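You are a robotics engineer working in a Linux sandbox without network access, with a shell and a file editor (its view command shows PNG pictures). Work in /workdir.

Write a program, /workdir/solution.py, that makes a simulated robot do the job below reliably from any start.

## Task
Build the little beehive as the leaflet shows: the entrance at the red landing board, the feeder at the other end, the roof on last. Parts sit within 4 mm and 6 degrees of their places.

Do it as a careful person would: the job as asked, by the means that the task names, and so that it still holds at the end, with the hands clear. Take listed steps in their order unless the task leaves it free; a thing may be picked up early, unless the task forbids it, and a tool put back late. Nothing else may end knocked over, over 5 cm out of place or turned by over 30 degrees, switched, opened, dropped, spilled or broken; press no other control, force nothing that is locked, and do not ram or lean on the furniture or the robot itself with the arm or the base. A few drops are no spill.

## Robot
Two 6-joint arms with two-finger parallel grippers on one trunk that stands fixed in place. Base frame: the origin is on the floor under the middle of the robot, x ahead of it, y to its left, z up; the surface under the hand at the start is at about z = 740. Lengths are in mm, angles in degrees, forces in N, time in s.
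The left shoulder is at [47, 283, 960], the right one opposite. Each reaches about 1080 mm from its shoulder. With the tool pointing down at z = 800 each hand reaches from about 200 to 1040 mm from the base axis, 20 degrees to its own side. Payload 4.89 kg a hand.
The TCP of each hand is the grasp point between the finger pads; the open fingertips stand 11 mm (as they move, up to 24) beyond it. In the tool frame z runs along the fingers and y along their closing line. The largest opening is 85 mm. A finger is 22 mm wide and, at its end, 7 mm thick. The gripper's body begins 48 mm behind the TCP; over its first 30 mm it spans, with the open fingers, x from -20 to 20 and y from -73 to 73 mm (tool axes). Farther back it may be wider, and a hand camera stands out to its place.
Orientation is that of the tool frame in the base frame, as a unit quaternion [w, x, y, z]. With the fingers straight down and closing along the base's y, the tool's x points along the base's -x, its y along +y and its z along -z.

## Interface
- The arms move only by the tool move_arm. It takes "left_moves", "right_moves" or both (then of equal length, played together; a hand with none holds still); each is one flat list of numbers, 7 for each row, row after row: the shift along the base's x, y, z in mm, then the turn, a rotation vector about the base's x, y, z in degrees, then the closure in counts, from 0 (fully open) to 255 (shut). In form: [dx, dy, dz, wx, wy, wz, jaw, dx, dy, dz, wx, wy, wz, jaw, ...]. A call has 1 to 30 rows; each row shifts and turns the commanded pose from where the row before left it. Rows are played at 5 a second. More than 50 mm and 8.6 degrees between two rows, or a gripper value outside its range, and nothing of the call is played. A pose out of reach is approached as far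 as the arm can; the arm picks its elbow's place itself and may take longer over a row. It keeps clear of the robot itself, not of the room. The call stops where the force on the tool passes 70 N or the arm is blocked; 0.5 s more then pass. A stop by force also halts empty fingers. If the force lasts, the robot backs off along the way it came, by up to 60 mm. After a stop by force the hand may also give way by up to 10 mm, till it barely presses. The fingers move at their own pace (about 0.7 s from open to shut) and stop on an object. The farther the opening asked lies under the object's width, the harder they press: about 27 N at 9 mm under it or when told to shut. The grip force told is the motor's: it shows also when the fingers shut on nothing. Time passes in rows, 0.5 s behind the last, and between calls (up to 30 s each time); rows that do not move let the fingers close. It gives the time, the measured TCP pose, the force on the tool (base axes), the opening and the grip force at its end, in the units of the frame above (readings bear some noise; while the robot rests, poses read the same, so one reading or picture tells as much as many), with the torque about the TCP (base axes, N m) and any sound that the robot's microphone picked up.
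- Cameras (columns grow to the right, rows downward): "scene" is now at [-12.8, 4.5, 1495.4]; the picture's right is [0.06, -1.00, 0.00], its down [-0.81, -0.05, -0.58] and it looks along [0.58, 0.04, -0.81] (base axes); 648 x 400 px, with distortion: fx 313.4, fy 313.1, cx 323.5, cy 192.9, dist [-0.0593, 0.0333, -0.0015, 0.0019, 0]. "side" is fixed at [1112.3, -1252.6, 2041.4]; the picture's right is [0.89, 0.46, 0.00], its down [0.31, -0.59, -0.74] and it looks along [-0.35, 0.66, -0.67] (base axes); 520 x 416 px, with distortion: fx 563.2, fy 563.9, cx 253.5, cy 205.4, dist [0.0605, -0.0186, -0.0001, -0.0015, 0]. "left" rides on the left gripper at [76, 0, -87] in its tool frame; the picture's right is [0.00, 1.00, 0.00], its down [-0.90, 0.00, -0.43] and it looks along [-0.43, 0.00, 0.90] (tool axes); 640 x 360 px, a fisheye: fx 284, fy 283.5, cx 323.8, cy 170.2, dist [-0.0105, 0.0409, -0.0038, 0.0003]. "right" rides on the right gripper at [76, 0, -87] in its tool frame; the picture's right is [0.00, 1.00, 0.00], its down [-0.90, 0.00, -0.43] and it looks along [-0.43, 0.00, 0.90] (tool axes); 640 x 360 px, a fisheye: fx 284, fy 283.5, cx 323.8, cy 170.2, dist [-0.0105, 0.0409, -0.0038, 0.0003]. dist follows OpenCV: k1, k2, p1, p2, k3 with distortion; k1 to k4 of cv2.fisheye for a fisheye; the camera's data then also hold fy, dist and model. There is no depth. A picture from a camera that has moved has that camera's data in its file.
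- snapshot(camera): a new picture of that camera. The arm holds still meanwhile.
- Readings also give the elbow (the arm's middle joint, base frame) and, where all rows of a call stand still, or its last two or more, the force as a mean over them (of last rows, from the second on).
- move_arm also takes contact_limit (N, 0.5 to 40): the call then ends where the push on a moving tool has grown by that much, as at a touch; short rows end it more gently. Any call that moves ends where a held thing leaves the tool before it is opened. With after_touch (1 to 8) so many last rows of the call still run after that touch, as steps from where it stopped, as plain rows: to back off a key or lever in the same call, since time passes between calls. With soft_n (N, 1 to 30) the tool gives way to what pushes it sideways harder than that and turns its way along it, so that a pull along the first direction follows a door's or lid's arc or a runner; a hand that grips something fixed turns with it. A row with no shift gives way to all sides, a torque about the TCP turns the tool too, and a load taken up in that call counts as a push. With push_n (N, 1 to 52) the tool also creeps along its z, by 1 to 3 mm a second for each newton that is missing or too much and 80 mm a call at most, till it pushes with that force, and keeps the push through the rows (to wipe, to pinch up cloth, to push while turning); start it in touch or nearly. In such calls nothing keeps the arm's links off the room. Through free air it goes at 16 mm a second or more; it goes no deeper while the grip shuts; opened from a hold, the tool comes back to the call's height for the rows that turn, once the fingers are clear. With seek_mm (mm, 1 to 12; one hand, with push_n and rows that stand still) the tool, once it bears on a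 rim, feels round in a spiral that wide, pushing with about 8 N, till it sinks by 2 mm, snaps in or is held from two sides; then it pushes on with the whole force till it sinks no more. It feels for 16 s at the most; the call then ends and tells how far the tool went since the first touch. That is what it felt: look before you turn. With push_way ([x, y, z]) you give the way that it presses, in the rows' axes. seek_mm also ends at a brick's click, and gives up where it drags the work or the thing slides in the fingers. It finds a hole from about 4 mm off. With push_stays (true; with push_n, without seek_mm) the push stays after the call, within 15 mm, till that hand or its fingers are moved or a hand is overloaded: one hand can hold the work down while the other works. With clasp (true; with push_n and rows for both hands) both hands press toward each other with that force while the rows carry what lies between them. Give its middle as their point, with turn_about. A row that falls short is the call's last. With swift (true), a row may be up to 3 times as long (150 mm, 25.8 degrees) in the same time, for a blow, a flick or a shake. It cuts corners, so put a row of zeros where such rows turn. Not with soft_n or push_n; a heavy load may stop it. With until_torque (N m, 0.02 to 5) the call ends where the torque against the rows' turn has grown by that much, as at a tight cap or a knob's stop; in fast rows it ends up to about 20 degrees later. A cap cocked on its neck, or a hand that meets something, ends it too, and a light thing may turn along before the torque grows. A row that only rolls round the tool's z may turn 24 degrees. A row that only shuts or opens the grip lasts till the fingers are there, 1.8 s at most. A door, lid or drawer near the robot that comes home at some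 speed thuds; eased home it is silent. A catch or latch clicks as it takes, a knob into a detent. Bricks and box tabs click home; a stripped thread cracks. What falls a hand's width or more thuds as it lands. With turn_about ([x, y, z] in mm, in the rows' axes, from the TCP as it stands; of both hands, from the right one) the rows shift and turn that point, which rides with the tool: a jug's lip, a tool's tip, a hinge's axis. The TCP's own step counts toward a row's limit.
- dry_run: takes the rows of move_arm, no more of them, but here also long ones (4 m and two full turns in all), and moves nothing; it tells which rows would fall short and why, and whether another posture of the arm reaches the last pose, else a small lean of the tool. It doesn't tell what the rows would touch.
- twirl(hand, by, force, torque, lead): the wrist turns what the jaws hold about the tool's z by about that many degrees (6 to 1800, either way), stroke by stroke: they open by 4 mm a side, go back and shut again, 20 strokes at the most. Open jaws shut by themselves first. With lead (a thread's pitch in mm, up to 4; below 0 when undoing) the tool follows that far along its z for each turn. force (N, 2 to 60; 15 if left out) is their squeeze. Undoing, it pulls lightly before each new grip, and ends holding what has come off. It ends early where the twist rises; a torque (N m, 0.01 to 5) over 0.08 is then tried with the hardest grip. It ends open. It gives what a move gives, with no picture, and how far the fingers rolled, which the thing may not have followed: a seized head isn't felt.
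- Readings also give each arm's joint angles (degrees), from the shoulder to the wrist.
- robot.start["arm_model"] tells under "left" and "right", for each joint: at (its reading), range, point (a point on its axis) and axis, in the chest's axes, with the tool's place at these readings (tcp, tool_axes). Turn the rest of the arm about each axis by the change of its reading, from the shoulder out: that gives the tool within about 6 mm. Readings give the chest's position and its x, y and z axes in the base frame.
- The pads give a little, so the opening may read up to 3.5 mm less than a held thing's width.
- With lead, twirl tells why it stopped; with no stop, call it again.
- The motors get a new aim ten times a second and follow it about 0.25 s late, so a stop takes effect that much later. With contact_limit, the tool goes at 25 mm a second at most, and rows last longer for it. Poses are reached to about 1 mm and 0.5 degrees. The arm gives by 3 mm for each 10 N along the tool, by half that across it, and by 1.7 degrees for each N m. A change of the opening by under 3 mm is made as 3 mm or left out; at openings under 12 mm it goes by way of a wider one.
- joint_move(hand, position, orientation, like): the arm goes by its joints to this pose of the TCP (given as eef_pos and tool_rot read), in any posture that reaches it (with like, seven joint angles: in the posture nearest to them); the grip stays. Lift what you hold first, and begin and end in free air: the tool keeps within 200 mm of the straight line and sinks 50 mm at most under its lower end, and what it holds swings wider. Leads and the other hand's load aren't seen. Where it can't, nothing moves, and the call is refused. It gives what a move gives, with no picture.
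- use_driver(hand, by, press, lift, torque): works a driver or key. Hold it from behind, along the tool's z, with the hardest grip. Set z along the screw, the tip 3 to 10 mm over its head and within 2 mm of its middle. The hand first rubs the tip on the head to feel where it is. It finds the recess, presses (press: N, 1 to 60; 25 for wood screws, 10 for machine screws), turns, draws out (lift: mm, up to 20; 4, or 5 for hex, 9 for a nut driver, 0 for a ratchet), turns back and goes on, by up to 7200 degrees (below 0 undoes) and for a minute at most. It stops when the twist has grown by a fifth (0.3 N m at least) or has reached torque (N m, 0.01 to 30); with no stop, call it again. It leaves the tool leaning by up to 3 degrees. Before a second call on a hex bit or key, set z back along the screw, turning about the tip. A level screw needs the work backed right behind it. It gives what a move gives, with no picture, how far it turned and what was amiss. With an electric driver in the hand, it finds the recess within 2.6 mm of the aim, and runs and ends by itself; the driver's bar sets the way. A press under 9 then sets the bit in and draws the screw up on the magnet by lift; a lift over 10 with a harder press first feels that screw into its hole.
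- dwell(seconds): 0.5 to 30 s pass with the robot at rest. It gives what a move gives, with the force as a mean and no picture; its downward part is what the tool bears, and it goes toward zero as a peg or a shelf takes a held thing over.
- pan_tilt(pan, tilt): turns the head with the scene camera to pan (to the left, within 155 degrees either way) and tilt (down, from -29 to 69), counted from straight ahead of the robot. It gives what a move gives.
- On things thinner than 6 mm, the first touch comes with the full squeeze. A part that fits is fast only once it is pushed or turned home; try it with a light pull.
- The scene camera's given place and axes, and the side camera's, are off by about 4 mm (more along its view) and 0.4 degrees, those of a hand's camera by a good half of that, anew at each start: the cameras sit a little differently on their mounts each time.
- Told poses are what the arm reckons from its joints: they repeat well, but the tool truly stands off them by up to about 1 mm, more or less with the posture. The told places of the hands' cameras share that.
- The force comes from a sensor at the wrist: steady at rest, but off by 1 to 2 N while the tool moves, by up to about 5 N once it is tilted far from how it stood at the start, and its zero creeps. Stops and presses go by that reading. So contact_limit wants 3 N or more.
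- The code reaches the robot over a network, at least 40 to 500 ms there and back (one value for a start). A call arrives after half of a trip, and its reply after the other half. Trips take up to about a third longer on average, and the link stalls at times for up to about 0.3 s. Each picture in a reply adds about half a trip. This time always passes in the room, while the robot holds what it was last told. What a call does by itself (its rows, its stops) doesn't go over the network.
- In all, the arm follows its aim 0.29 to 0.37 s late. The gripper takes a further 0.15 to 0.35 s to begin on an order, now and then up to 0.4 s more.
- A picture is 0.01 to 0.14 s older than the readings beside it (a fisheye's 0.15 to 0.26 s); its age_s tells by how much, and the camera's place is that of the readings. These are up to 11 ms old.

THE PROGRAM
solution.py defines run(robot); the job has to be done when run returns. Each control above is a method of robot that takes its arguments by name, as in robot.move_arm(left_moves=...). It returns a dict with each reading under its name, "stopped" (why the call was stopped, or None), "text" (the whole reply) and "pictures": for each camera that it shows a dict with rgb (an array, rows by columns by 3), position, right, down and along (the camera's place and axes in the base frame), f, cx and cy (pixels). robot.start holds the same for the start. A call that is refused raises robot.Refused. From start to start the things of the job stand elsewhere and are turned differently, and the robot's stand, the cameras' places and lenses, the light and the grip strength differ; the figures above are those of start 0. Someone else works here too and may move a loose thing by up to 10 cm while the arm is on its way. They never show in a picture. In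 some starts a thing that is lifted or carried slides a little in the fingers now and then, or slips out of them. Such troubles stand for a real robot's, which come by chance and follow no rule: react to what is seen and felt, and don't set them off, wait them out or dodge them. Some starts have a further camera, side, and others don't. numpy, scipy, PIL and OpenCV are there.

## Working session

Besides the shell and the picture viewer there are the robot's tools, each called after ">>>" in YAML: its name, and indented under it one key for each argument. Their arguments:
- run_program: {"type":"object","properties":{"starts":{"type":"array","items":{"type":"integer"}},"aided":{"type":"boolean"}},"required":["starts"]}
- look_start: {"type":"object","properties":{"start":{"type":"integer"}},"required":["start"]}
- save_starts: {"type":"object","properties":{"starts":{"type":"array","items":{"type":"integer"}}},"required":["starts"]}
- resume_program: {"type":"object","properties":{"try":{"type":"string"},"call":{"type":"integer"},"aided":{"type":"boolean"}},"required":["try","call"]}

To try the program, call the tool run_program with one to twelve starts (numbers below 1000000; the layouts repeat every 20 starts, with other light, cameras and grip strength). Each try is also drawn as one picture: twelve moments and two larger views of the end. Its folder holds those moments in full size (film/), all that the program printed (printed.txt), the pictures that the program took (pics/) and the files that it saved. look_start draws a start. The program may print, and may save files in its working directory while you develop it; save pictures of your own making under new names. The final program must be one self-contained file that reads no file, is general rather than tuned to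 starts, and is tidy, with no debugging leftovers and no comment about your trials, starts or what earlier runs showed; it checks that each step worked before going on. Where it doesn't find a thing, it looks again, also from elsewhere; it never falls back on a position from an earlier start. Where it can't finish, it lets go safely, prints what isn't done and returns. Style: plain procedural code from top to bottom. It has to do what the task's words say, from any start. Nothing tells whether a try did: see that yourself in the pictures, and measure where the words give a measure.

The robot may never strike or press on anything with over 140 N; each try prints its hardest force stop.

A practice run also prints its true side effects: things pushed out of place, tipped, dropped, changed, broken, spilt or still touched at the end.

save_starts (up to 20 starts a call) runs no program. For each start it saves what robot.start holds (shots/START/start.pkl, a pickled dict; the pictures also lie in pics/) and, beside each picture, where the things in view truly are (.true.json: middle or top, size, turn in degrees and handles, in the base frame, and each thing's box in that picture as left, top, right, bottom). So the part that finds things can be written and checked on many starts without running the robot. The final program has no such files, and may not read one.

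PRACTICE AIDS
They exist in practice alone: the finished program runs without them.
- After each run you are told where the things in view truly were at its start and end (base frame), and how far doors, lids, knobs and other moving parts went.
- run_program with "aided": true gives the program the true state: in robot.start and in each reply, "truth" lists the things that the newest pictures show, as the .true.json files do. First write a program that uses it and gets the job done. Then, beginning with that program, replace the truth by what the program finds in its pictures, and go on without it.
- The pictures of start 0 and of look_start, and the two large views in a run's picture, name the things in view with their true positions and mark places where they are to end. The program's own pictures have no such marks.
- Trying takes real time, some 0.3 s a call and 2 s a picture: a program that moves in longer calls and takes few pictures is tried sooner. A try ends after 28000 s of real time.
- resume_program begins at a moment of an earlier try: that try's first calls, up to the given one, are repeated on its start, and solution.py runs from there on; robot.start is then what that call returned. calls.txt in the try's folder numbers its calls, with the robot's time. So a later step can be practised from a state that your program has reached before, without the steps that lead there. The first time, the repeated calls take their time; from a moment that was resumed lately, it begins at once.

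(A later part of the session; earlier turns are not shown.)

```bash
cd /workdir; cat src/70_plan.py src/75_survey.py
```

```text
# ---------------------------------------------------------------- choosing the hand, the part and the grip

LUG_SEAT = WALL_HEIGHT - NOTCH_DEPTH
STEPS = ([("post", shift(i * HALF_LENGTH, j * HALF_WIDTH) @ turn(z=90 * k)) for k, (i, j) in enumerate(CORNERS)]
         + [("side wall", shift(y=s * HALF_WIDTH)) for s in (-1, 1)]
         + [("plain wall", shift(-HALF_LENGTH) @ turn(z=90)), ("entrance wall", shift(HALF_LENGTH) @ turn(z=90)),
            ("slide", shift(HALF_LENGTH + 7.5) @ turn(z=90)), ("feeder", shift(NOTCHES[0], 0, LUG_SEAT - 85) @ turn(z=90))]
         + [("frame", shift(NOTCHES[k], 0, LUG_SEAT - 83) @ turn(z=90)) for k in (5, 1, 2, 3, 4)]
         + [("crown board", shift(z=WALL_HEIGHT)), ("cork", shift(z=WALL_HEIGHT - 0.5)), ("roof", shift(z=WALL_HEIGHT - 6.5))])

# For each kind: the height over its seat at which it begins to engage, and the turns that leave it the same.
FITS = {"post": (16, (0,)), "side wall": (110, (0, 180)), "plain wall": (110, (0, 180)), "entrance wall": (110, (0,)),
        "slide": (32, (0,)), "feeder": (NOTCH_DEPTH, (0, 180)), "frame": (NOTCH_DEPTH, (0, 180)),
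        "crown board": (9, (0, 180)), "cork": (12.5, (0, 90, 180, 270)), "roof": (30, (0, 180))}
RELEASE = 4.5  # how much wider than a part the fingers open to let it go
BACK = 45.0  # how far behind a grip the hand stands to look at it


def make_grip(point, depth, width, play, yaw, tilt=0.0, drop=0.0, cost=0.0):
    """A hold on a part: the pads meet it over this depth round the point, and come in with play on each side of its
    width. With drop, the part is let go that far over its seat, because the fingers have no room lower down."""
    pads = shift(*point) @ turn(z=yaw) @ turn(y=tilt) @ DOWN
    return {"pads": pads, "pose": pads @ shift(z=depth / 2 - tip_reach(width)), "depth": depth, "width": width,
            "opening": width + 2 * play, "drop": drop, "cost": cost}


def grips_of(kind):
    if kind == "post":
        return ([make_grip((0, 0, 96), 28, 28, 7, yaw) for yaw in (0, 90, 180, 270)]
                + [make_grip((0, 0, 92), 10, 28, 5, yaw, side * tilt, cost=8 + tilt / 30)
                   for yaw in (0, 90, 180, 270) for tilt in (30, 45, 60) for side in (-1, 1)])
    if kind == "slide":
        return [make_grip((0, -16.5, 38.5), 15, 14, 3.5, 90, -tilt, cost=tilt / 20) for tilt in (11, 14, 17, 20)]
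    if kind == "feeder":
        return [make_grip((0, s * 10.5, 82), 24, 3, 2.8, yaw) for s in (-1, 1) for yaw in (0, 180)]
    if kind == "frame":
        return [make_grip((0, 0, 92 - depth / 2), depth, 16, 3, yaw, drop=drop, cost=drop)
                for depth, drop in ((18, 0), (10.5, 5.5)) for yaw in (0, 180)]
    if kind == "crown board":
        return [make_grip((s * 52, 0, 17), 14 - abs(tilt) / 3, 14, 7, yaw, tilt, cost=abs(tilt) / 5)
                for s in (-1, 1) for yaw in (90, 270) for tilt in (0, -15, 15)]
    if kind == "cork":
        return [make_grip((0, 0, 17), 11, 38, 6, yaw, tilt, cost=abs(tilt) / 10)
                for yaw in range(0, 360, 30) for tilt in (0, 20)]
    if kind == "roof":
        return [make_grip((0, 0, 49), 19 - abs(tilt) / 3, 20, 7, yaw, tilt, cost=abs(tilt) / 5)
                for yaw in (0, 180) for tilt in (0, -15, 15)]
    return [make_grip((0, 0, 96), 28, 10, 6, yaw) for yaw in (0, 180)]


def edge_grips():
    """Holds on the slide's side edges, from behind: for a slide that lies where its tab can't be gripped."""
    return [make_grip((0, 0, height), 13, 50, 3.5, yaw, side * lean, drop, cost=lean / 30 + drop / 10)
            for height, drop in ((33, 3), (24, 9)) for yaw, side in ((90, 1), (270, -1))
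            for lean in (0, 15, 30, 45, 57, 70)]


def loose_parts(kind):
    return [thing for thing in THINGS if thing["kind"] == kind and not thing["hand"]]


def all_but(part):
    return [thing for thing in THINGS if thing is not part]


def side_of(hand):
    return 1 if hand == "left" else -1


def free_hands():
    return [hand for hand in HANDS if not held_by(hand)]


def awkwardness(pose, opening, obstacles):
    """The cost of bringing the hand to this pose: infinite without room, else growing with narrowness and wrist turn."""
    boxes, up = hand_boxes(opening), (0, 0, 200)
    gap = min(clearance(start, boxes, obstacles, sweep)
              for start, sweep in ((pose, -BACK * pose[:3, 2]), (pose, up), (pose @ shift(z=-BACK), up)))
    return 12 / (gap + 1) + np.linalg.norm(step_of(pose @ inv(DOWN))[3:]) / 180 if gap > 0.3 else np.inf


def crossing(hand, pose):
    """The cost of having the hand's wrist on the other arm's side."""
    return max(0, -side_of(hand) * apply(pose, (0, 0, -250))[1] / 150) ** 2


def choose(parts, grips, base, seats, obstacles, burden=None):
    """The easiest way to bring one of the parts to one of the seats on the base: hand, part, grip and seat, or None.
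    That hand becomes the working one. The burden is a further cost for each hand."""
    options = []
    for grip in grips:
        ends = [base["pose"] @ seat @ shift(z=grip["drop"]) @ grip["pose"] for seat in seats]
        end_costs = [awkwardness(end, grip["width"] + RELEASE, obstacles) for end in ends]
        for part in parts:
            start = part["pose"] @ grip["pose"]
            cost = grip["cost"] + awkwardness(start, grip["opening"], all_but(part)) - 20 * part.get("strayed", 0)
            for hand in free_hands():
                bother = (burden[hand] if burden else hand != STATE["working"]) + 10 * part.get("missed by", []).count(hand)
                options += [(cost + end_cost + bother + crossing(hand, start) + crossing(hand, end),
                             (hand, part, grip, seat), (start, end)) for seat, end, end_cost in zip(seats, ends, end_costs)]
    for cost, option, poses in sorted(options, key=lambda entry: entry[0]):
        hand = option[0]
        if cost < np.inf and all(can_reach(hand, shift(z=up) @ pose) for pose in poses for up in (0, 150)):
            if take_over(hand) and way_is_clear(hand, *poses):
                return option
    return None


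# ---------------------------------------------------------------- surveying the bench

def table_height():
    return STATE["hive"]["pose"][2, 3] - FLOOR_HEIGHT


def over_hive(x, y, z):
    return shift(*(STATE["hive"]["pose"][:3, 3] + vec(x, y, z)))


def park(hand):
    """Moves the hand aside, by its joints if the straight way fails. True if it got there."""
    goal = shift(430, side_of(hand) * 600, table_height() + 340) @ DOWN
    if travel(hand, goal, rest=0):
        call("joint_move", hand=hand, position=goal[:3, 3].tolist(), orientation=[0, 0, 1, 0],
             like=list(STATE["robot"].start["arm_model"][hand]["at"]))
    return distance(tool_pose(hand), goal) < 50


def take_over(hand):
    """Makes this hand the working one. False if the other can't move aside."""
    if STATE["working"] in (hand, None) or park(STATE["working"]):
        STATE["working"] = hand
    return STATE["working"] == hand


def looks_from(hand, poses):
    views = []
    for pose in poses if take_over(hand) else []:
        while room_around(hand, pose) < 15:
            pose = shift(z=20) @ pose
        if can_reach(hand, pose) and not travel(hand, pose, None if held_by(hand) else WIDEST):
            views.append(look(hand))
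    return views


def find_floor(views, area, model):
    """The floor board, with what stands on it, found by its red landing board."""
    found = []
    for _, pose in proposals(views, MODELS["landing board"], "red", shift(z=FLOOR_HEIGHT), area, 2):
        for yaw in (0, 180):
            hive = dict(make_thing("floor", pose @ turn(z=yaw) @ shift(-153.1)), model=model)
            found.append((fit(hive, views, (6, 6, 0.1, 0.01, 0.01, 3)).mean(), hive))
    support, hive = max(found, key=lambda entry: entry[0], default=(0, None))
    return hive if support > 0.2 else None


def first_sight():
    """Finds the floor board with the head's camera, turning the head if need be."""
    picture = STATE["robot"].start["pictures"]["scene"]
    for pan, tilt in ((0, 55), (25, 50), (-25, 50), (0, 40), (0, 68)):
        hive = find_floor([make_view("scene", picture)], ((150, 1000), (-600, 600), 740), MODELS["floor"])
        if hive:
            return hive
        call("pan_tilt", pan=pan, tilt=tilt)
        picture = STATE["robot"].snapshot(camera="scene")["pictures"]["scene"]
    return None


def bench_poses(hand, turned=0):
    places = ((-110, 340), (70, 340), (70, 100), (-110, 100))
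    return [over_hive(x, side_of(hand) * y, 310) @ turn(z=turned * side_of(hand)) @ DOWN for x, y in places]


def bench_area():
    x, y = STATE["hive"]["pose"][:2, 3]
    return (x - 260, x + 330), (y - 580, y + 580), table_height()


def survey_with(hand):
    """Views of the hand's half of the bench. Its camera is calibrated on the floor board."""
    hive, side = STATE["hive"], side_of(hand)
    for _ in range(3):
        views = looks_from(hand, bench_poses(hand))
        close = looks_from(hand, [over_hive(0, 0, 170) @ turn(z=side * yaw) @ turn(y=tilt) @ DOWN
                                  for yaw, tilt in ((90, 0), (90, 25), (0, 20), (-90, 25), (-90, 0))])
        MOUNT[hand] = np.eye(4)
        fit(hive, views + close, (8, 8, 3, 0.01, 0.01, 1.5))
        calibrate(views + close, [hive])
        hive.update({"pose": upright(hive["pose"]), "measured by": hand})
        if all(fit(dict(hive), [view], (0.5, 0.5, 0.5, 0, 0, 0.2)).mean() > 0.3 for view in close):
            break
        hive.update(find_floor(close[-2:], bench_area(), hive["model"]) or {})
    return views + close[1::2]


def survey():
    """Finds the leaflet, the parts and their racks."""
    for hand in HANDS:
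        move(hand, [at_height(tool_pose(hand), max(tool_pose(hand)[2, 3], STATE["hive"]["pose"][2, 3] + 310))])
        park(hand)
    views = survey_with("right") + survey_with("left")
    THINGS.append(make_thing("table", shift(z=table_height())))
    THINGS.extend(find_leaflet(views, bench_area(), THINGS))
    for kind, (count, *_) in KINDS.items():
        parts = find(kind, views, bench_area(), THINGS, count)
        THINGS.extend(parts + racks_of(parts, table_height()))
    THINGS.extend(find_post_rack(loose_parts("post"), views, THINGS))


def confirmed(part, views):
    """Looks at a part from four sides. True, and the part is known from then on, if it is what it seemed to be."""
    middle, kind = middle_of(part), part["kind"]
    hand = max(free_hands(), key=lambda hand: side_of(hand) * middle[1] + 100 * (hand == STATE["working"]))
    THINGS.append(part)
    close = looks_from(hand, [shift(*middle) @ turn(z=yaw) @ turn(y=-20) @ DOWN @ shift(z=-140)
                              for yaw in (135, 45, -45, -135)])
    THINGS.pop()
    part = identify(kind, part["pose"], close + nearest_views(views, middle, 1), THINGS, fallen=True)
    if part["kind"] != kind or part["match"] < 0.38:
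        return False
    THINGS.append(dict(part, strayed=True))
    return True


def search_for(kind, last_seen=None):
    """Looks for one more part of a kind, first near where it was last seen, then all over the bench."""
    def found_in(area):
        return any(confirmed(part, views) for part in find(kind, views, area, THINGS, 4, fallen=True))

    hands, views = sorted(free_hands(), key=lambda hand: hand != STATE["working"]), []
    if last_seen is not None:
        x, y = last_seen[:2, 3]
        above = at_height(shift(max(x, STATE["hive"]["pose"][0, 3] - 110), y), table_height() + 320)
        views += looks_from(hands[0], [above @ turn(z=yaw) @ DOWN for yaw in (70, 0, -70)])
        if found_in(((x - 200, x + 200), (y - 200, y + 200), table_height())):
            return True
    for turned in (0, 60):
        for hand in hands:
            views += looks_from(hand, bench_poses(hand, turned))
        if found_in(bench_area()):
            return True
    return False


def best_fit(thing, poses, views, spread, pivot=np.eye(4)):
    """The support and the pose of the best among the fits that begin at these poses."""
    trials = [dict(thing, pose=pose) for pose in poses]
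    supports = [fit(trial, views, spread, all_but(thing), pivot).mean() for trial in trials]
    return max(supports), trials[np.argmax(supports)]["pose"]


def adjust(base, views):
    """Corrects the pose of the hive or of a rack. False if the views show that it isn't about there."""
    support, pose = best_fit(base, [base["pose"]], views, (1.2, 1.2, 0.1, 0.01, 0.01, 0.3))
    far_support, far_pose = best_fit(base, [base["pose"]], views, (6, 6, 0.1, 0.01, 0.01, 2))
    if far_support > support + 0.08:
        support, pose = far_support, far_pose
    if support > 0.28:
        base["pose"] = pose
    return support > 0.28 or support == 0


def measure_hive(hand):
    """Each arm reckons its poses a little differently, so the hand measures the hive for itself."""
    hive = STATE["hive"]
    for height in max(hive["model"]["boxes"][:, 2].max() + 90, 170), 320, 320:
        views = looks_from(hand, [over_hive(0, 0, height) @ turn(z=yaw) @ DOWN for yaw in (90, -90)])
        if adjust(hive, views):
            fit(hive, views, (0.5, 0.5, 0.7, 0.01, 0.01, 0.2), THINGS, search=False)
            break
        hive.update(find_floor(views, bench_area(), hive["model"]) or {})
    hive["measured by"] = hand
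```

```bash
cd /workdir; cat src/80_job.py
```

```text
# ---------------------------------------------------------------- taking and fitting a part

TRIALS = ((0, 0), (0, 0), (1.5, 0), (-1.5, 0), (0, 1.5), (0, -1.5))  # offsets of the tries at a seat, across and along it


def is_holding(hand, grip):
    return max(grip["width"] - 4.5, 0.5) < grip_width(hand) < grip["width"] + 3


def lose(part):
    """Forgets a part that is no longer where it was, and looks for it again."""
    last_seen = tool_pose(part["hand"]) @ part["pose"] if part["hand"] else part["pose"]
    THINGS[:] = all_but(part)
    search_for(part["kind"], last_seen)


def standoff(pose):
    """Where the open hand stands to look at what it grips at this pose."""
    return with_room(pose @ shift(z=-BACK), hand_boxes(WIDEST))


def take(hand, part, grip):
    """Looks at the part from close by, grips it and lifts it. True if it is held."""
    if travel(hand, standoff(part["pose"] @ grip["pose"]), WIDEST):
        part.setdefault("missed by", []).append(hand)
        return False
    lean = 1.5 if lean_of(part["pose"]) > 1.5 or part["kind"] == "slide" else 0.1
    measure(part, [look(hand)], level_spread(part["kind"], 1.5, 0.3, lean, 1), THINGS)
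    if part["match"] > 0.25:
        goal = part["pose"] @ grip["pose"]
        set_jaws(hand, grip["opening"])
        near = [goal @ shift(z=-BACK), goal @ shift(z=-grip["depth"] - 4)]
        if not (move(hand, near, 25, 2) or move(hand, [goal], 4, 2, contact_limit=6)):
            x, _, z = (inv(tool_pose(hand)) @ goal)[:3, 3]
            set_jaws(hand, 0)
            if is_holding(hand, grip):
                part.update(hand=hand, grip=grip, pose=shift(x, 0, z) @ inv(grip["pose"]))
                part["home"] = tool_pose(hand) @ part["pose"]
                move(hand, [shift(z=25) @ tool_pose(hand)], 10, 1)
                return True
            set_jaws(hand, grip["opening"])
        move(hand, near[:1], 15)
    lose(part)
    return False


def measure_held(part, view):
    """Measures the part in the fingers. It lies as it was gripped, unless the view clearly shows that it has slid
    down or swung about the pads."""
    pads = view["tool"] @ inv(part["grip"]["pose"]) @ part["grip"]["pads"]
    pads = inv(view["tool"]) @ shift(*pads[:3, 3]) @ turn(z=yaw_of(pads @ turn(z=90)) - 90)
    pivot = inv(part["pose"]) @ pads
    support, pose = best_fit(part, [part["pose"]], [view], (0.3, 0.3, 0.4, 0.15, 0.3, 0.2), pivot)
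    slid = [pads @ shift(z=-way) @ inv(pivot) for way in np.arange(3, part["grip"]["depth"] - 1, 4)]
    slid_support, slid_pose = best_fit(part, slid, [view], (0.3, 0.3, 1.2, 0.15, 0.4, 0.2), pivot)
    if slid_support > support + 0.07:
        support, pose = slid_support, slid_pose
    if support < 0.3:
        swung = [pads @ turn(y=angle) @ inv(pivot) for angle in range(-36, 37, 4)]
        swung_support, swung_pose = best_fit(part, swung, [view], (1.5, 0.4, 3, 0.4, 1.5, 0.4), pivot)
        if swung_support > support + 0.15:
            support, pose = swung_support, swung_pose
    part["pose"] = pose
    return support


def sight(part, base):
    """Measures the part in the fingers and the base below it. False if the base isn't there."""
    view = look(part["hand"])
    if is_holding(part["hand"], part["grip"]):
        measure_held(part, view)
    return adjust(base, [view])


def off_seat(part, base, seat):
    """How high the held part stands over its seat, and how far it leans."""
    pose = inv(base["pose"] @ seat) @ tool_pose(part["hand"]) @ part["pose"]
    return pose[2, 3], lean_of(pose)


def lower(part, base, seat, entry):
    """Brings the held part over its seat and lowers it there by feel. True once it is in."""
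    def tool_at(height, across=0.0, along=0.0):
        return base["pose"] @ seat @ shift(along, across, height) @ inv(part["pose"])

    hand, drop = part["hand"], part["grip"]["drop"]
    off_wall = -12 if part["kind"] == "slide" and base is STATE["hive"] else 0
    top = base["model"]["boxes"][:, 2].max() - seat[2, 3] - part["model"]["boxes"][:, 2].min()
    travel(hand, tool_at(max(top, entry) + 30, off_wall))
    if not sight(part, base):
        return False
    for offset in TRIALS:
        if not is_holding(hand, part["grip"]):
            break
        move(hand, [tool_at(entry + 12, off_wall / 2)], 10, 3, contact_limit=8)
        sight(part, base)
        move(hand, [tool_at(entry + 4, *offset)], 4, 2, contact_limit=8)
        move(hand, [tool_at(max(entry - 10, drop), *offset)], 1.5, 2, contact_limit=8)
        sight(part, base)
        height, lean = off_seat(part, base, seat)
        if is_holding(hand, part["grip"]) and height < max(entry - 5, drop + 2) and lean < 3:
            for force in (10, 18, 28):
                if height > drop + 8:
                    move(hand, [tool_at(drop + 4, *offset)], 5, contact_limit=force)
                move(hand, [tool_at(drop or -3, *offset)], 1.5, contact_limit=force)
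                height, lean = off_seat(part, base, seat)
                if height < drop + 2:
                    break
            return True
        move(hand, [shift(z=max(entry + 18 - height, 3)) @ tool_pose(hand)], 10)
    return False


def let_go(part):
    hand, gripping = part["hand"], tool_pose(part["hand"])
    part.update(hand=None, pose=gripping @ part["pose"])
    set_jaws(hand, part["grip"]["width"] + RELEASE)
    move(hand, [gripping @ shift(z=-BACK), standoff(gripping)], 10)
    set_jaws(hand, WIDEST)


def put_back(part):
    """Sets a part that doesn't go in down where it was taken from."""
    hand, home = part["hand"], part["home"] @ inv(part["pose"])
    travel(hand, shift(z=100) @ home)
    move(hand, [shift(z=-2) @ home], 3, contact_limit=6)
    let_go(part)


def sits(hand, part, base, seat, entry):
    """Checks in a picture that the part is in its place: no higher or leaning pose may suit it clearly better."""
    view = look(hand)
    part["pose"] = base["pose"] @ seat
    adjust(base, [view])
    home, middle = base["pose"] @ seat, shift(*centre_of(part["model"]))
    support, part["pose"] = best_fit(part, [home], [view], (0.8, 0.5, 0.7, 0.1, 0.2, 0.3), middle)
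    amiss = [home @ shift(z=up) @ turn(y=tilt) for up in np.arange(6, min(entry, 30) + 4, 5) for tilt in (-4, 0, 4)]
    amiss_support, amiss_pose = best_fit(part, amiss, [view], (0.8, 0.5, 1.5, 0.1, 1.2, 0.3), middle)
    if amiss_support > support + 0.1:
        support, part["pose"] = amiss_support, amiss_pose
    part["match"] = support * min(1.0, colour_share(part, KINDS[part["kind"]][1], [view], THINGS) / 0.6)
    return part["match"] > 0.2 and distance(part["pose"], home) < 3.5


def deliver(part, base, seat, entry):
    """Fits the held part into its seat, lets go and checks it. True if it sits there."""
    hand = part["hand"]
    if not take_over(hand):
        return False
    for _ in range(2):
        if lower(part, base, seat, entry):
            let_go(part)
            if sits(hand, part, base, seat, entry):
                return True
            if part["match"] <= 0.2:
                lose(part)
            return False
        if not is_holding(hand, part["grip"]):
            lose(part)
            return False
        measure_hive(hand)
    put_back(part)
    return False


def join_hive(part, seat):
    """Makes the seated part a piece of the hive's model."""
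    hive, model = STATE["hive"], part["model"]
    ends = np.stack([apply(seat, model["boxes"][:, :, i]) for i in (0, 1)], 2)
    edges = np.c_[apply(seat, model["edges"][:, :3]), model["edges"][:, 3:] @ seat[:3, :3].T]
    hive["model"] = {"boxes": np.vstack([hive["model"]["boxes"], np.sort(ends, 2)]),
                     "edges": np.vstack([hive["model"]["edges"], edges])}
    THINGS[:] = all_but(part)


# ---------------------------------------------------------------- the job

def lying_slides():
    return [slide for slide in loose_parts("slide") if lean_of(slide["pose"]) > 10]


def pick_up_slide():
    """A lying slide can only be taken by its edges. Takes it so, on its way to the holder where it will stand."""
    for rack in loose_parts("post rack"):
        for _ in range(3):
            obstacles = [thing for thing in THINGS if thing["kind"] not in ("post", "slide")]
            burden = {hand: sum(crossing(other, post["pose"]) for post in loose_parts("post"))
                      for hand, other in (HANDS, HANDS[::-1])}
            option = choose(lying_slides(), edge_grips(), rack, [turn(z=90), turn(z=-90)], obstacles, burden)
            if option:
                hand, slide, grip, slide["seat"] = option
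                take(hand, slide, grip)


def stand_slide():
    """Stands a slide that is held by its edges in its holder."""
    for slide in [thing for thing in THINGS if thing["hand"]]:
        deliver(slide, loose_parts("post rack")[0], slide["seat"], 20)


def fit_part(kind, seat):
    """Fits a part of this kind into its seat in the hive, trying anew after each mishap. True if it sits there."""
    hive, (entry, turns) = STATE["hive"], FITS[kind]
    for _ in range(6):
        if kind == "slide":
            pick_up_slide()
        if kind != "post":
            stand_slide()
        if not loose_parts(kind) and not search_for(kind):
            return False
        parts = loose_parts(kind)
        parts = [part for part in parts if distance(part["pose"], hive["pose"] @ seat) < 60] or parts
        obstacles = [thing for thing in THINGS if thing["kind"] != kind]
        option = choose(parts, grips_of(kind), hive, [seat @ turn(z=yaw) for yaw in turns], obstacles)
        if not option:
            lose(parts[0])
            continue
        hand, part, grip, turned_seat = option
        if hive["measured by"] != hand:
            measure_hive(hand)
        if take(hand, part, grip) and deliver(part, hive, turned_seat, entry):
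            join_hive(part, turned_seat)
            return True
        hive["measured by"] = None
    return False


def build_hive():
    """Works through the leaflet's steps. Gives those that are left undone."""
    STATE["hive"] = first_sight()
    if not STATE["hive"]:
        return STEPS
    THINGS.append(STATE["hive"])
    survey()
    pick_up_slide()
    done = 0
    while done < len(STEPS) and fit_part(*STEPS[done]):
        done += 1
    for part in [thing for thing in THINGS if thing["hand"]]:
        if take_over(part["hand"]):
            put_back(part)
    park(STATE["working"])
    return STEPS[done:]


def run(robot):
    begin(robot)
    left = build_hive()
    print("Not fitted: " + ", ".join(kind for kind, _ in left) if left else "The hive is built.")
```

```bash
cd /workdir; cat src/30_camera.py src/40_fit.py src/50_find.py src/55_identify.py
```

```text
# ---------------------------------------------------------------- cameras

CAMERA_ON_TOOL = shift(75.7, 0, -87) @ turn(z=90) @ turn(x=-25.5)
MOUNT = {"left": np.eye(4), "right": np.eye(4), "scene": np.eye(4)}  # corrections of the told camera poses


def make_view(camera, picture, tcp=None, opening=85.0):
    """A picture made ready for measuring. A hand camera is placed by its tool, whose position is tcp."""
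    axes = np.array([picture["right"], picture["down"], picture["along"]], float).T
    told, tool = shift(*picture["position"]), None
    told[:3, :3] = Rotation.from_matrix(axes).as_matrix()
    if tcp is not None:
        tool = told @ inv(CAMERA_ON_TOOL)
        tool[:3, 3] = tcp
        told = tool @ CAMERA_ON_TOOL
    rgb = cv2.GaussianBlur(picture["rgb"].astype(np.float32) / 255, (0, 0), 0.7)
    return {"camera": camera, "told": told, "tool": tool, "opening": opening, "rgb": rgb,
            "lab": cv2.cvtColor(rgb, cv2.COLOR_RGB2Lab) * np.float32([1, 1.3, 1.3]),
            "focal": vec(picture["f"], picture.get("fy", picture["f"])),
            "centre": vec(picture["cx"], picture["cy"]),
            "dist": vec(*picture["dist"]), "fisheye": picture["model"] == "fisheye"}


def eye_of(view):
    return view["told"] @ MOUNT[view["camera"]]


def to_pixels(view, points):
    """The pixels of points given in the camera's own frame."""
    k = view["dist"]
    if view["fisheye"]:
        radius = np.hypot(points[..., 0], points[..., 1]) + 1e-9
        angle = np.arctan2(radius, points[..., 2])
        a2 = np.minimum(angle, 1.5) ** 2
        flat = points[..., :2] * (angle * (1 + a2 * (k[0] + a2 * (k[1] + a2 * (k[2] + a2 * k[3])))) / radius)[..., None]
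    else:
        x, y = (points[..., i] / np.maximum(points[..., 2], 1.0) for i in (0, 1))
        r2 = np.minimum(x * x + y * y, 3.0)
        radial = 1 + r2 * (k[0] + r2 * (k[1] + r2 * k[4]))
        flat = np.stack([x * radial + 2 * k[2] * x * y + k[3] * (r2 + 2 * x * x),
                         y * radial + 2 * k[3] * x * y + k[2] * (r2 + 2 * y * y)], -1)
    return flat * view["focal"] + view["centre"]


def project(view, points):
    return to_pixels(view, apply(inv(eye_of(view)), points))


def in_picture(view, pixels, margin=4):
    size = vec(*view["rgb"].shape[1::-1])
    inside = ((pixels > margin) & (pixels < size - 1 - margin)).all(-1)
    if view["fisheye"]:
        inside &= np.linalg.norm(pixels - view["centre"], axis=-1) < 1.06 * view["focal"][0]
    return inside


def sample(image, pixels):
    maps = pixels.astype(np.float32)
    return cv2.remap(image, maps[..., 0], maps[..., 1], cv2.INTER_LINEAR)


# ---------------------------------------------------------------- fitting models to the edges in pictures
# A thing is a dict with its kind, its model and its pose; while "hand" is set, the pose is in that tool's frame.

def make_thing(kind, pose):
    return {"kind": kind, "model": MODELS[kind], "pose": pose, "hand": None}


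def pose_in(view, thing):
    return view["tool"] @ thing["pose"] if thing["hand"] else thing["pose"]


def hidden(view, points, things):
    """Which points the things or the hand's own fingers hide in this view."""
    eye = eye_of(view)[:3, 3]
    solids = [(pose_in(view, t), t["model"]["boxes"]) for t in things if t["hand"] in (None, view["camera"])]
    if view["tool"] is not None:
        fingers = np.array(finger_boxes(view["opening"]) + HAND_BODY[:1] + HAND_BODY[2:5], float)
        solids.append((view["tool"], fingers + vec(-0.7, 0.7)))
    length = np.linalg.norm(points - eye, axis=1)
    rays, covered = (points - eye) / length[:, None], np.zeros(len(points), bool)
    for pose, boxes in solids:
        start, turned = apply(inv(pose), eye), rays @ pose[:3, :3]
        bounds = np.array([[boxes[:, :, 0].min(0), boxes[:, :, 1].max(0)]]).transpose(0, 2, 1)
        near = ~covered & (first_hit(bounds, start, turned) < length)
        covered[near] = first_hit(boxes, start, turned[near]) < length[near]
    return covered


def edge_profiles(view, thing, others, reach):
    """The thing's visible edge samples, with the picture's edge strength across each of them."""
    pose, edges = pose_in(view, thing), thing["model"]["edges"]
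    points = apply(pose, edges[:, :3])
    pixels = project(view, points)
    along = project(view, points + edges[:, 3:] @ pose[:3, :3].T) - pixels
    scale = view["focal"][0] / np.linalg.norm(points - eye_of(view)[:3, 3], axis=1)
    keep = in_picture(view, pixels) & (np.linalg.norm(along, axis=1) > 0.25 * scale)
    keep[keep] = ~hidden(view, points[keep], [thing] + [t for t in others if t is not thing])
    if keep.sum() < 3:
        return None
    pixels, along = pixels[keep], along[keep] / np.linalg.norm(along[keep], axis=1, keepdims=True)
    normal = along[:, ::-1] * vec(-1, 1)
    across = np.arange(-reach - 1, reach + 1.1, 0.5)
    track = pixels[:, None] + across[None, :, None] * normal[:, None]
    colours = sum(sample(view["lab"], track + slip * along[:, None]) for slip in (-1.5, 0, 1.5)) / 3
    strength = np.linalg.norm(colours[:, 2:] - colours[:, :-2], axis=2)
    return {"view": view, "thing": thing, "local": edges[keep, :3], "index": np.flatnonzero(keep), "pixels": pixels,
            "normal": normal, "across": across[1:-1], "strength": strength, "scale": scale[keep]}


def edge_peaks(seen):
    """The sub-pixel places and the weights of the maxima of edge strength."""
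    strength = seen["strength"]
    before, middle, after = strength[:, :-2], strength[:, 1:-1], strength[:, 2:]
    is_peak = (middle > before) & (middle >= after)
    bend = np.minimum(before - 2 * middle + after, -1e-6)
    seen["place"] = seen["across"][1:-1] + np.where(is_peak, 0.25 * (before - after) / bend, 0)
    seen["weight"] = is_peak * middle ** 2 / (middle ** 2 + 2.0 ** 2) * middle / (middle + 4)


def edge_offsets(seen, pose, eye):
    pixels = to_pixels(seen["view"], apply(inv(eye) @ pose, seen["local"]))
    return ((pixels - seen["pixels"]) * seen["normal"]).sum(1)


def offset_slopes(seen, pivot=None):
    """How the edge samples move across their edges for a step of the thing about a pivot, or else of the camera."""
    pose, eye = pose_in(seen["view"], seen["thing"]), eye_of(seen["view"])
    steps = [nudge(0.05 * row) for row in np.eye(6)]
    if pivot is None:
        return np.stack([edge_offsets(seen, pose, eye @ s) for s in steps], 1) / 0.05
    return np.stack([edge_offsets(seen, pose @ pivot @ s @ inv(pivot), eye) for s in steps], 1) / 0.05


def pull(seen, offsets, width):
    """For each sample, the way to its likeliest edge and the trust in it."""
    miss = seen["place"] - offsets[:, None]
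    liking = seen["weight"] * np.exp(-0.5 * (miss / width) ** 2)
    best = liking.argmax(1)[:, None]
    return np.take_along_axis(miss, best, 1)[:, 0], np.take_along_axis(liking, best, 1)[:, 0]


def search_step(seens, spread, pivot):
    """The step, within about the spread, that lays the most samples on edges."""
    rng = np.random.default_rng(1)
    slopes = np.vstack([offset_slopes(s, pivot) for s in seens])
    place, weight = (np.vstack([s[key] for s in seens]) for key in ("place", "weight"))
    chosen = rng.permutation(len(slopes))[:500]
    slopes, place, weight = slopes[chosen], place[chosen], weight[chosen]
    across = seens[0]["across"]
    steps, rows = np.zeros((1, 6)), np.arange(len(slopes))
    for width, size, count in ((2.0, 1.0, 3000), (1.5, 0.3, 1500), (1.0, 0.12, 1000), (0.8, 0.05, 600)):
        table = (weight[:, None] * np.exp(-0.5 * ((place[:, None] - across[None, :, None]) / width) ** 2)).max(2)
        table[:, [0, -1]] = 0
        steps = np.vstack([steps, steps[rng.integers(len(steps), size=count)] + rng.normal(size=(count, 6)) * spread * size])
        cells = np.clip(np.rint((steps @ slopes.T - across[0]) * 2).astype(int), 0, len(across) - 1)
        score = table[rows, cells].mean(1) - 0.004 * ((steps / spread) ** 2).sum(1)
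        steps = steps[np.argsort(-score)[:max(1, count // 60)]]
    return steps[0]


def gather(views, thing, others, reach):
    seens = [s for s in (edge_profiles(view, thing, others, reach) for view in views) if s]
    for seen in seens:
        edge_peaks(seen)
    return seens


def fit(thing, views, spread, others=(), pivot=np.eye(4), search=True):
    """Moves the thing's pose onto the edges in the views. The spread tells how far off it may be, along and
    about the axes of the pivot, a frame on the thing. Gives for each visible sample how well it lies on an edge."""
    spread = np.maximum(vec(*spread), 1e-3)
    first = thing["pose"] @ pivot
    seens = gather(views, thing, others, 4)
    if seens and search:
        slopes = np.vstack([offset_slopes(s, pivot) for s in seens])
        reach = int(np.clip(2.5 * np.percentile(np.linalg.norm(slopes * spread, axis=1), 90), 4, 40))
        thing["pose"] = first @ nudge(search_step(gather(views, thing, others, reach), spread, pivot)) @ inv(pivot)
    for width in (1.5, 1.0, 0.8):
        seens = gather(views, thing, others, 4)
        if not seens:
            return np.zeros(1)
        slopes = [offset_slopes(s, pivot) for s in seens]
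        step, so_far = np.zeros(6), step_of(inv(first) @ thing["pose"] @ pivot)
        for _ in range(5):
            lhs, rhs = np.diag(spread ** -2), -(so_far + step) / spread ** 2
            for seen, slope in zip(seens, slopes):
                miss, trust = pull(seen, slope @ step, width)
                lhs, rhs = lhs + (slope.T * trust) @ slope, rhs + (slope.T * trust) @ miss
            step = step + np.linalg.solve(lhs, rhs)
        thing["pose"] = thing["pose"] @ pivot @ nudge(step) @ inv(pivot)
    return np.concatenate([pull(s, slope @ step, 0.8)[1] for s, slope in zip(seens, slopes)])


def calibrate(views, things, others=()):
    """Fits the things' poses and the hand cameras' mounts together."""
    hands = sorted({view["camera"] for view in views})
    spread = np.r_[np.tile([5, 5, 5, 0.5, 0.5, 0.5], len(hands)), np.tile([10, 10, 10, 0.05, 0.05, 5], len(things)),
                   np.tile([0.3, 0.3, 0.3, 0.02, 0.02, 0.02], len(views))]
    slack = np.zeros((len(views), 6))  # each view's own error
    for width in (3.0, 2.0, 1.5, 1.0, 0.8, 0.8):
        terms = []
        for v, view in enumerate(views):
            for t, thing in enumerate(things):
                for seen in gather([view], thing, list(things) + list(others), 8):
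                    slope = np.zeros((len(seen["local"]), len(spread) // 6, 6))
                    slope[:, hands.index(view["camera"])] = slope[:, v - len(views)] = offset_slopes(seen)
                    slope[:, len(hands) + t] = offset_slopes(seen, np.eye(4))
                    terms.append((seen, slope.reshape(len(slope), -1)))
        so_far = np.r_[np.ravel([step_of(MOUNT[h]) for h in hands]), np.zeros(6 * (len(things) + len(views)))]
        step = np.r_[np.zeros(6 * (len(hands) + len(things))), slack.ravel()]
        for _ in range(5):
            lhs, rhs = np.diag(spread ** -2), -(so_far + step) / spread ** 2
            for seen, slope in terms:
                miss, trust = pull(seen, slope @ step, width)
                lhs, rhs = lhs + (slope.T * trust) @ slope, rhs + (slope.T * trust) @ miss
            step = step + np.linalg.solve(lhs, rhs)
        steps = step.reshape(-1, 6)
        slack = steps[-len(views):]
        for hand, change in zip(hands, steps):
            MOUNT[hand] = MOUNT[hand] @ nudge(change)
        for thing, change in zip(things, steps[len(hands):]):
            thing["pose"] = thing["pose"] @ nudge(change)
    return slack


# ---------------------------------------------------------------- finding things by colour

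COLOURS = {  # ranges of hue, saturation and value; a second range is for glaring light
    "red": [((-20, 14), (0.52, 2), (0.12, 2))],
    "wood": [((21, 42), (0.28, 0.76), (0.3, 2)), ((21, 62), (0.08, 0.5), (0.9, 2))],
    "yellow": [((39, 62), (0.58, 2), (0.3, 2)), ((44, 64), (0.35, 2), (0.9, 2))],
    "green": [((95, 165), (0.39, 2), (0.08, 2))],
    "blue": [((180, 230), (0.24, 2), (0.12, 2))],
    "grey": [((-90, 400), (-1, 0.3), (0.3, 2))],
    "white": [((-90, 400), (-1, 0.22), (0.3, 2))],
}
CELL = 2.5  # the pitch of the search grid


def colour_mask(view, colour):
    """For each pixel, from 0 to 1, how well it has this colour."""
    if colour not in view:
        hsv = cv2.cvtColor(view["rgb"], cv2.COLOR_RGB2HSV)
        hsv[..., 0] = (hsv[..., 0] + 60) % 360 - 60
        within = [np.minimum(hsv - r[:, 0], r[:, 1] - hsv) / np.float32([4, 0.08, 0.1]) for r in np.float32(COLOURS[colour])]
        view[colour] = np.clip(0.5 + np.min(within, 3).max(0), 0, 1)
    return view[colour]


def clear_mask(view):
    """1 for the pixels that show the room, 0 for the lens's border and the hand's own fingers."""
    if "clear" not in view:
        rows, columns = np.indices(view["rgb"].shape[:2])
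        view["clear"] = in_picture(view, np.stack([columns, rows], -1), 1).astype(np.float32)
        if view["tool"] is not None:
            for limits in finger_boxes(view["opening"]) + HAND_BODY[:1]:
                pixels = project(view, apply(view["tool"], box_edges(np.array([limits]) + vec(-2, 2))[:, :3]))
                cv2.fillConvexPoly(view["clear"], cv2.convexHull(pixels.astype(np.int32)), 0)
    return view["clear"]


def level_maps(views, colour, xs, ys, z):
    """Three maps of a level grid, as means over the views: the colour's share, and the edges' doubled direction."""
    grid = np.stack(np.broadcast_arrays(xs[:, None], ys, z), -1)
    total, count = np.zeros((3,) + grid.shape[:2], np.float32), 0.7
    for view in views:
        pixels = project(view, grid)
        clear = cv2.erode(sample(clear_mask(view), pixels), None)
        lab = sample(view["lab"], pixels)
        dx, dy = (cv2.Sobel(lab, -1, *order, scale=0.25) for order in ((0, 1), (1, 0)))
        xx, yy, xy = (np.einsum("ijk,ijk->ij", a, b) for a, b in ((dx, dx), (dy, dy), (dx, dy)))
        weight = clear / (xx + yy + 8.0 ** 2)
        total += clear * sample(colour_mask(view, colour), pixels), weight * (yy - xx), weight * -2 * xy
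        count = count + clear
    return total / count


def top_template(model, rest):
    """Points on the upper faces of a model in this resting pose, and samples of its upper edges."""
    size, up, rng = np.abs(model["boxes"]).max() * 1.5, rest[2, :3], np.random.default_rng(1)
    points = np.c_[rng.uniform(-size, size, (20000, 2)), np.full(20000, 500.0)]
    points[:, 2] -= first_hit(model["boxes"], apply(inv(rest), points), -up)
    lowest = points[:, 2].max() - 30
    edges = model["edges"][np.isinf(first_hit(model["boxes"] + vec(-0.5, 0.5), model["edges"][:, :3] + 2 * up, up))]
    edges = np.c_[apply(rest, edges[:, :3]), edges[:, 3:] @ rest[:3, :3].T]
    edges = edges[(edges[:, 2] > lowest) & (np.abs(edges[:, 5]) < 0.7)]
    return points[points[:, 2] > lowest][:40], rng.permutation(edges)[:80]


def proposals(views, model, colour, rest, area, count):
    """The poses within the area, turned about z from the resting pose, that best suit the colour and the outline."""
    inner, edges = top_template(model, rest)
    points = np.vstack([inner, edges[:, :3]])
    radius = np.hypot(points[:, 0], points[:, 1]).max()
    border = int(radius / CELL) + 2
    xs, ys = (np.arange(low - border * CELL, high + border * CELL, CELL) for low, high in area[:2])
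    levels, level = np.unique(np.round((points[:, 2] - points[:, 2].max()) / 6), return_inverse=True)
    maps = np.stack([level_maps(views, colour, xs, ys, area[2] + points[level == i, 2].mean()) for i in range(len(levels))], 1)
    stride, margin = (1, 7) if radius < 100 else (2, 21)
    likely = cv2.dilate((maps[0].max(0) > 0.45).astype(np.uint8), np.ones((margin, margin)))
    i, j = border + stride * np.array(np.nonzero(likely[border:-border:stride, border:-border:stride]))
    shares, cosines, sines = maps.reshape(3, -1)
    yaws = np.arange(0, 360, min(10, 220 / radius))
    scores = np.zeros((len(yaws), len(i)))
    for row, yaw in zip(scores, yaws):
        cells = np.rint(apply(turn(z=yaw), points)[:, :2] / CELL).astype(int)
        cells = (level * len(xs) + cells[:, 0]) * len(ys) + cells[:, 1]
        share = shares[(i * len(ys) + j)[:, None] + cells[:len(inner)]].mean(1)
        cells = (i * len(ys) + j)[share > 0.3, None] + cells[len(inner):]
        doubled = 2 * (np.arctan2(edges[:, 4], edges[:, 3]) + np.radians(yaw))
        row[share > 0.3] = share[share > 0.3] * (cosines[cells] @ np.cos(doubled) + sines[cells] @ np.sin(doubled)) / len(edges)
    best, found = scores.max(0), []
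    while len(found) < count and len(best) and best.max() > 0.04:
        k = best.argmax()
        place = shift(xs[i[k]], ys[j[k]], area[2]) @ turn(z=yaws[scores[:, k].argmax()])
        found.append((best[k], place @ rest))
        local = apply(inv(place), np.c_[xs[i], ys[j], 0 * i])
        best[(np.abs(local[:, :2]) < np.abs(points[:, :2]).max(0) + 12).all(1)] = 0
    return found


def centre_of(model):
    return (model["boxes"][:, :, 0].min(0) + model["boxes"][:, :, 1].max(0)) / 2


def middle_of(thing):
    return apply(thing["pose"], centre_of(thing["model"]))


def corners_of(boxes):
    return np.vstack([boxes[:, (0, 1, 2), (i, j, k)] for i in (0, 1) for j in (0, 1) for k in (0, 1)])


def lying(kind, attitude):
    """The pose in which a part with this attitude just touches the table."""
    return shift(z=-apply(attitude, corners_of(MODELS[kind]["boxes"]))[:, 2].min()) @ attitude


def colour_share(thing, colour, views, others):
    """How much of what the views show of the thing's faces has its colour."""
    boxes, rng = thing["model"]["boxes"], np.random.default_rng(1)
    if thing["kind"] in ("frame", "roof"):
        boxes = boxes[:1]
    chosen = rng.choice(boxes, 150, p=np.ptp(boxes, axis=2).prod(1) / np.ptp(boxes, axis=2).prod(1).sum())
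    inside = rng.uniform(chosen[:, :, 0], chosen[:, :, 1])
    if thing["kind"] == "roof":
        inside[:, 2] = boxes[0, 2, 1] - 1
    total, count = 0.0, 5.0
    for view in views:
        points = apply(pose_in(view, thing), inside)
        pixels = project(view, points)[None]
        shown = sample(clear_mask(view), pixels)[0] > 0.9
        shown[shown] = ~hidden(view, points[shown], [t for t in others if t is not thing and t["kind"] != "table"])
        total, count = total + sample(colour_mask(view, colour), pixels)[0, shown].sum(), count + shown.sum()
    return total / count


def level_spread(kind, shifts, height, lean, yaw):
    return shifts, shifts, height, lean, lean, 0.01 if kind == "cork" else yaw


def measure(thing, views, spread, others):
    """Fits a thing that stands on the bench; the spread is along and about level axes. Gives its support."""
    pivot = inv(thing["pose"]) @ shift(*middle_of(thing)) @ turn(z=yaw_of(thing["pose"]))
    support = fit(thing, views, spread, others, pivot)
    share = colour_share(thing, KINDS[thing["kind"]][1], views, others)
    thing["match"] = support.mean() * min(1.0, share / 0.6) * min(1.0, len(support) / 20)
    return support


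def nearest_views(views, point, count):
    """The views that show this point from closest by."""
    def remoteness(view):
        shown = sample(clear_mask(view), project(view, point)[None, None])[0, 0]
        return np.linalg.norm(eye_of(view)[:3, 3] - point) + 500 * (1 - shown)
    return sorted(views, key=remoteness)[:count]


def evidence_for(detail, pose, views, others):
    """How much more edge the views show of this detail of a part than chance would give."""
    return (fit(make_thing(detail, pose), views, (0.5, 0.5, 0.5, 0, 0, 0), others, search=False) - 0.27).sum()


def identify(kind, pose, views, others, fallen=False):
    """The part at about this pose, turned as the views show it: a post by its grooves and its ends, an end wall by
    its rails. A part that has fallen may lean any way."""
    spread = level_spread(kind, 2, 3, 5, 4) if fallen or kind == "slide" else level_spread(kind, 2, 1.5, 0.3, 3)
    variants = [make_thing(kind, pose @ turn(z=yaw)) for yaw in ((0, 90, 180, 270) if kind == "post" else (0,))]
    thing = max(variants, key=lambda variant: (measure(variant, views, spread, others) - 0.27).sum())
    if kind == "post" and lean_of(thing["pose"]) > 45:
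        end_for_end = shift(z=WALL_HEIGHT) @ turn(*(180 * unit(vec(1, 1, 0))))
        thing["pose"] = max(thing["pose"], thing["pose"] @ end_for_end,
                            key=lambda pose: evidence_for("post's ends", pose, views, others))
    if kind in ("plain wall", "entrance wall"):
        poses = [thing["pose"] @ turn(z=yaw) for yaw in (0, 180)]
        evidence = [evidence_for("rails", pose, views, others) for pose in poses]
        thing.update(make_thing("entrance wall" if max(evidence) > 25 else "plain wall", poses[np.argmax(evidence)]))
    return thing


def overlaps(thing, others):
    boxes = thing["model"]["boxes"]
    return any(separation(thing["pose"], boxes, other["pose"], other["model"]["boxes"], np.zeros(3))
               < (-12 if other["kind"] in ("leaflet", "table") else -4)
               for other in others if not other["hand"] and other["kind"] not in ("rack", "post rack"))


def rests_of(kind, fallen):
    """The poses in which a part may stand or lie, and after a fall also lean, on the table or on something low."""
    rests = [shift(z=height) for height in KINDS[kind][2]]
    if fallen or kind == "slide":
        rests += [shift(z=height) @ lying(kind, turn(*tilt))
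                  for tilt in TILTS.get(kind, ()) for height in ((0, 11, 22) if fallen else (0,))]
    return rests


def find(kind, views, area, others, count=1, fallen=False):
    """Up to so many parts of a kind in the area that are none of the other things."""
    sought = "plain wall" if kind == "entrance wall" else kind
    candidates = []
    for rest in rests_of(sought, fallen):
        poses = [pose for _, pose in proposals(views, MODELS[sought], KINDS[kind][1], rest, area, count + 6)]
        for pose in [pose for pose in poses if not overlaps(make_thing(sought, pose), others)][:count + 1]:
            nearest = nearest_views(views, apply(pose, centre_of(MODELS[kind])), 5)
            candidates.append(identify(sought, pose, nearest, others, fallen))
    found = []
    for thing in sorted(candidates, key=lambda thing: -thing["match"]):
        if thing["kind"] == kind and thing["match"] > 0.25 and not overlaps(thing, list(others) + found):
            found.append(thing)
    return found[:count]


def find_leaflet(views, area, others):
    """The leaflet, which leans back from the robot, as a list of one or none."""
    found = []
    for _, pose in proposals(views, MODELS["leaflet's foot"], "white", shift(z=3) @ turn(x=-30), area, 5):
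        leaflet = make_thing("leaflet", upright(pose) @ turn(z=180 * (pose[:2, 1] @ pose[:2, 3] < 0)) @ turn(x=-30))
        support = fit(leaflet, views, (8, 3, 2, 1, 0.1, 1), others).mean()
        found.append(dict(leaflet, match=support * colour_share(leaflet, "white", views, others)))
    return [leaflet for leaflet in sorted(found, key=lambda leaflet: -leaflet["match"])[:1] if leaflet["match"] > 0.15]


def racks_of(parts, table):
    """The racks, as boxes around the parts that stand in them."""
    return [dict(make_thing("rack", upright(part["pose"])), model=shape([], plain=KINDS[part["kind"]][3])) for part in parts
            if KINDS[part["kind"]][3] and abs(part["pose"][2, 3] - table - KINDS[part["kind"]][2][0]) < 4]


def find_post_rack(posts, views, others):
    """The rack of the posts, with the slide's holder at one end, as a list of one or none."""
    racks = [make_thing("post rack", upright(post["pose"]) @ shift(-x)) for post in posts[:1] for x in POST_SLOTS]
    for rack in racks:
        rack["match"] = fit(rack, nearest_views(views, rack["pose"][:3, 3], 5), (1, 1, 0.5, 0.01, 0.01, 1), others).mean()
    return sorted(racks, key=lambda rack: -rack["match"])[:1]
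```

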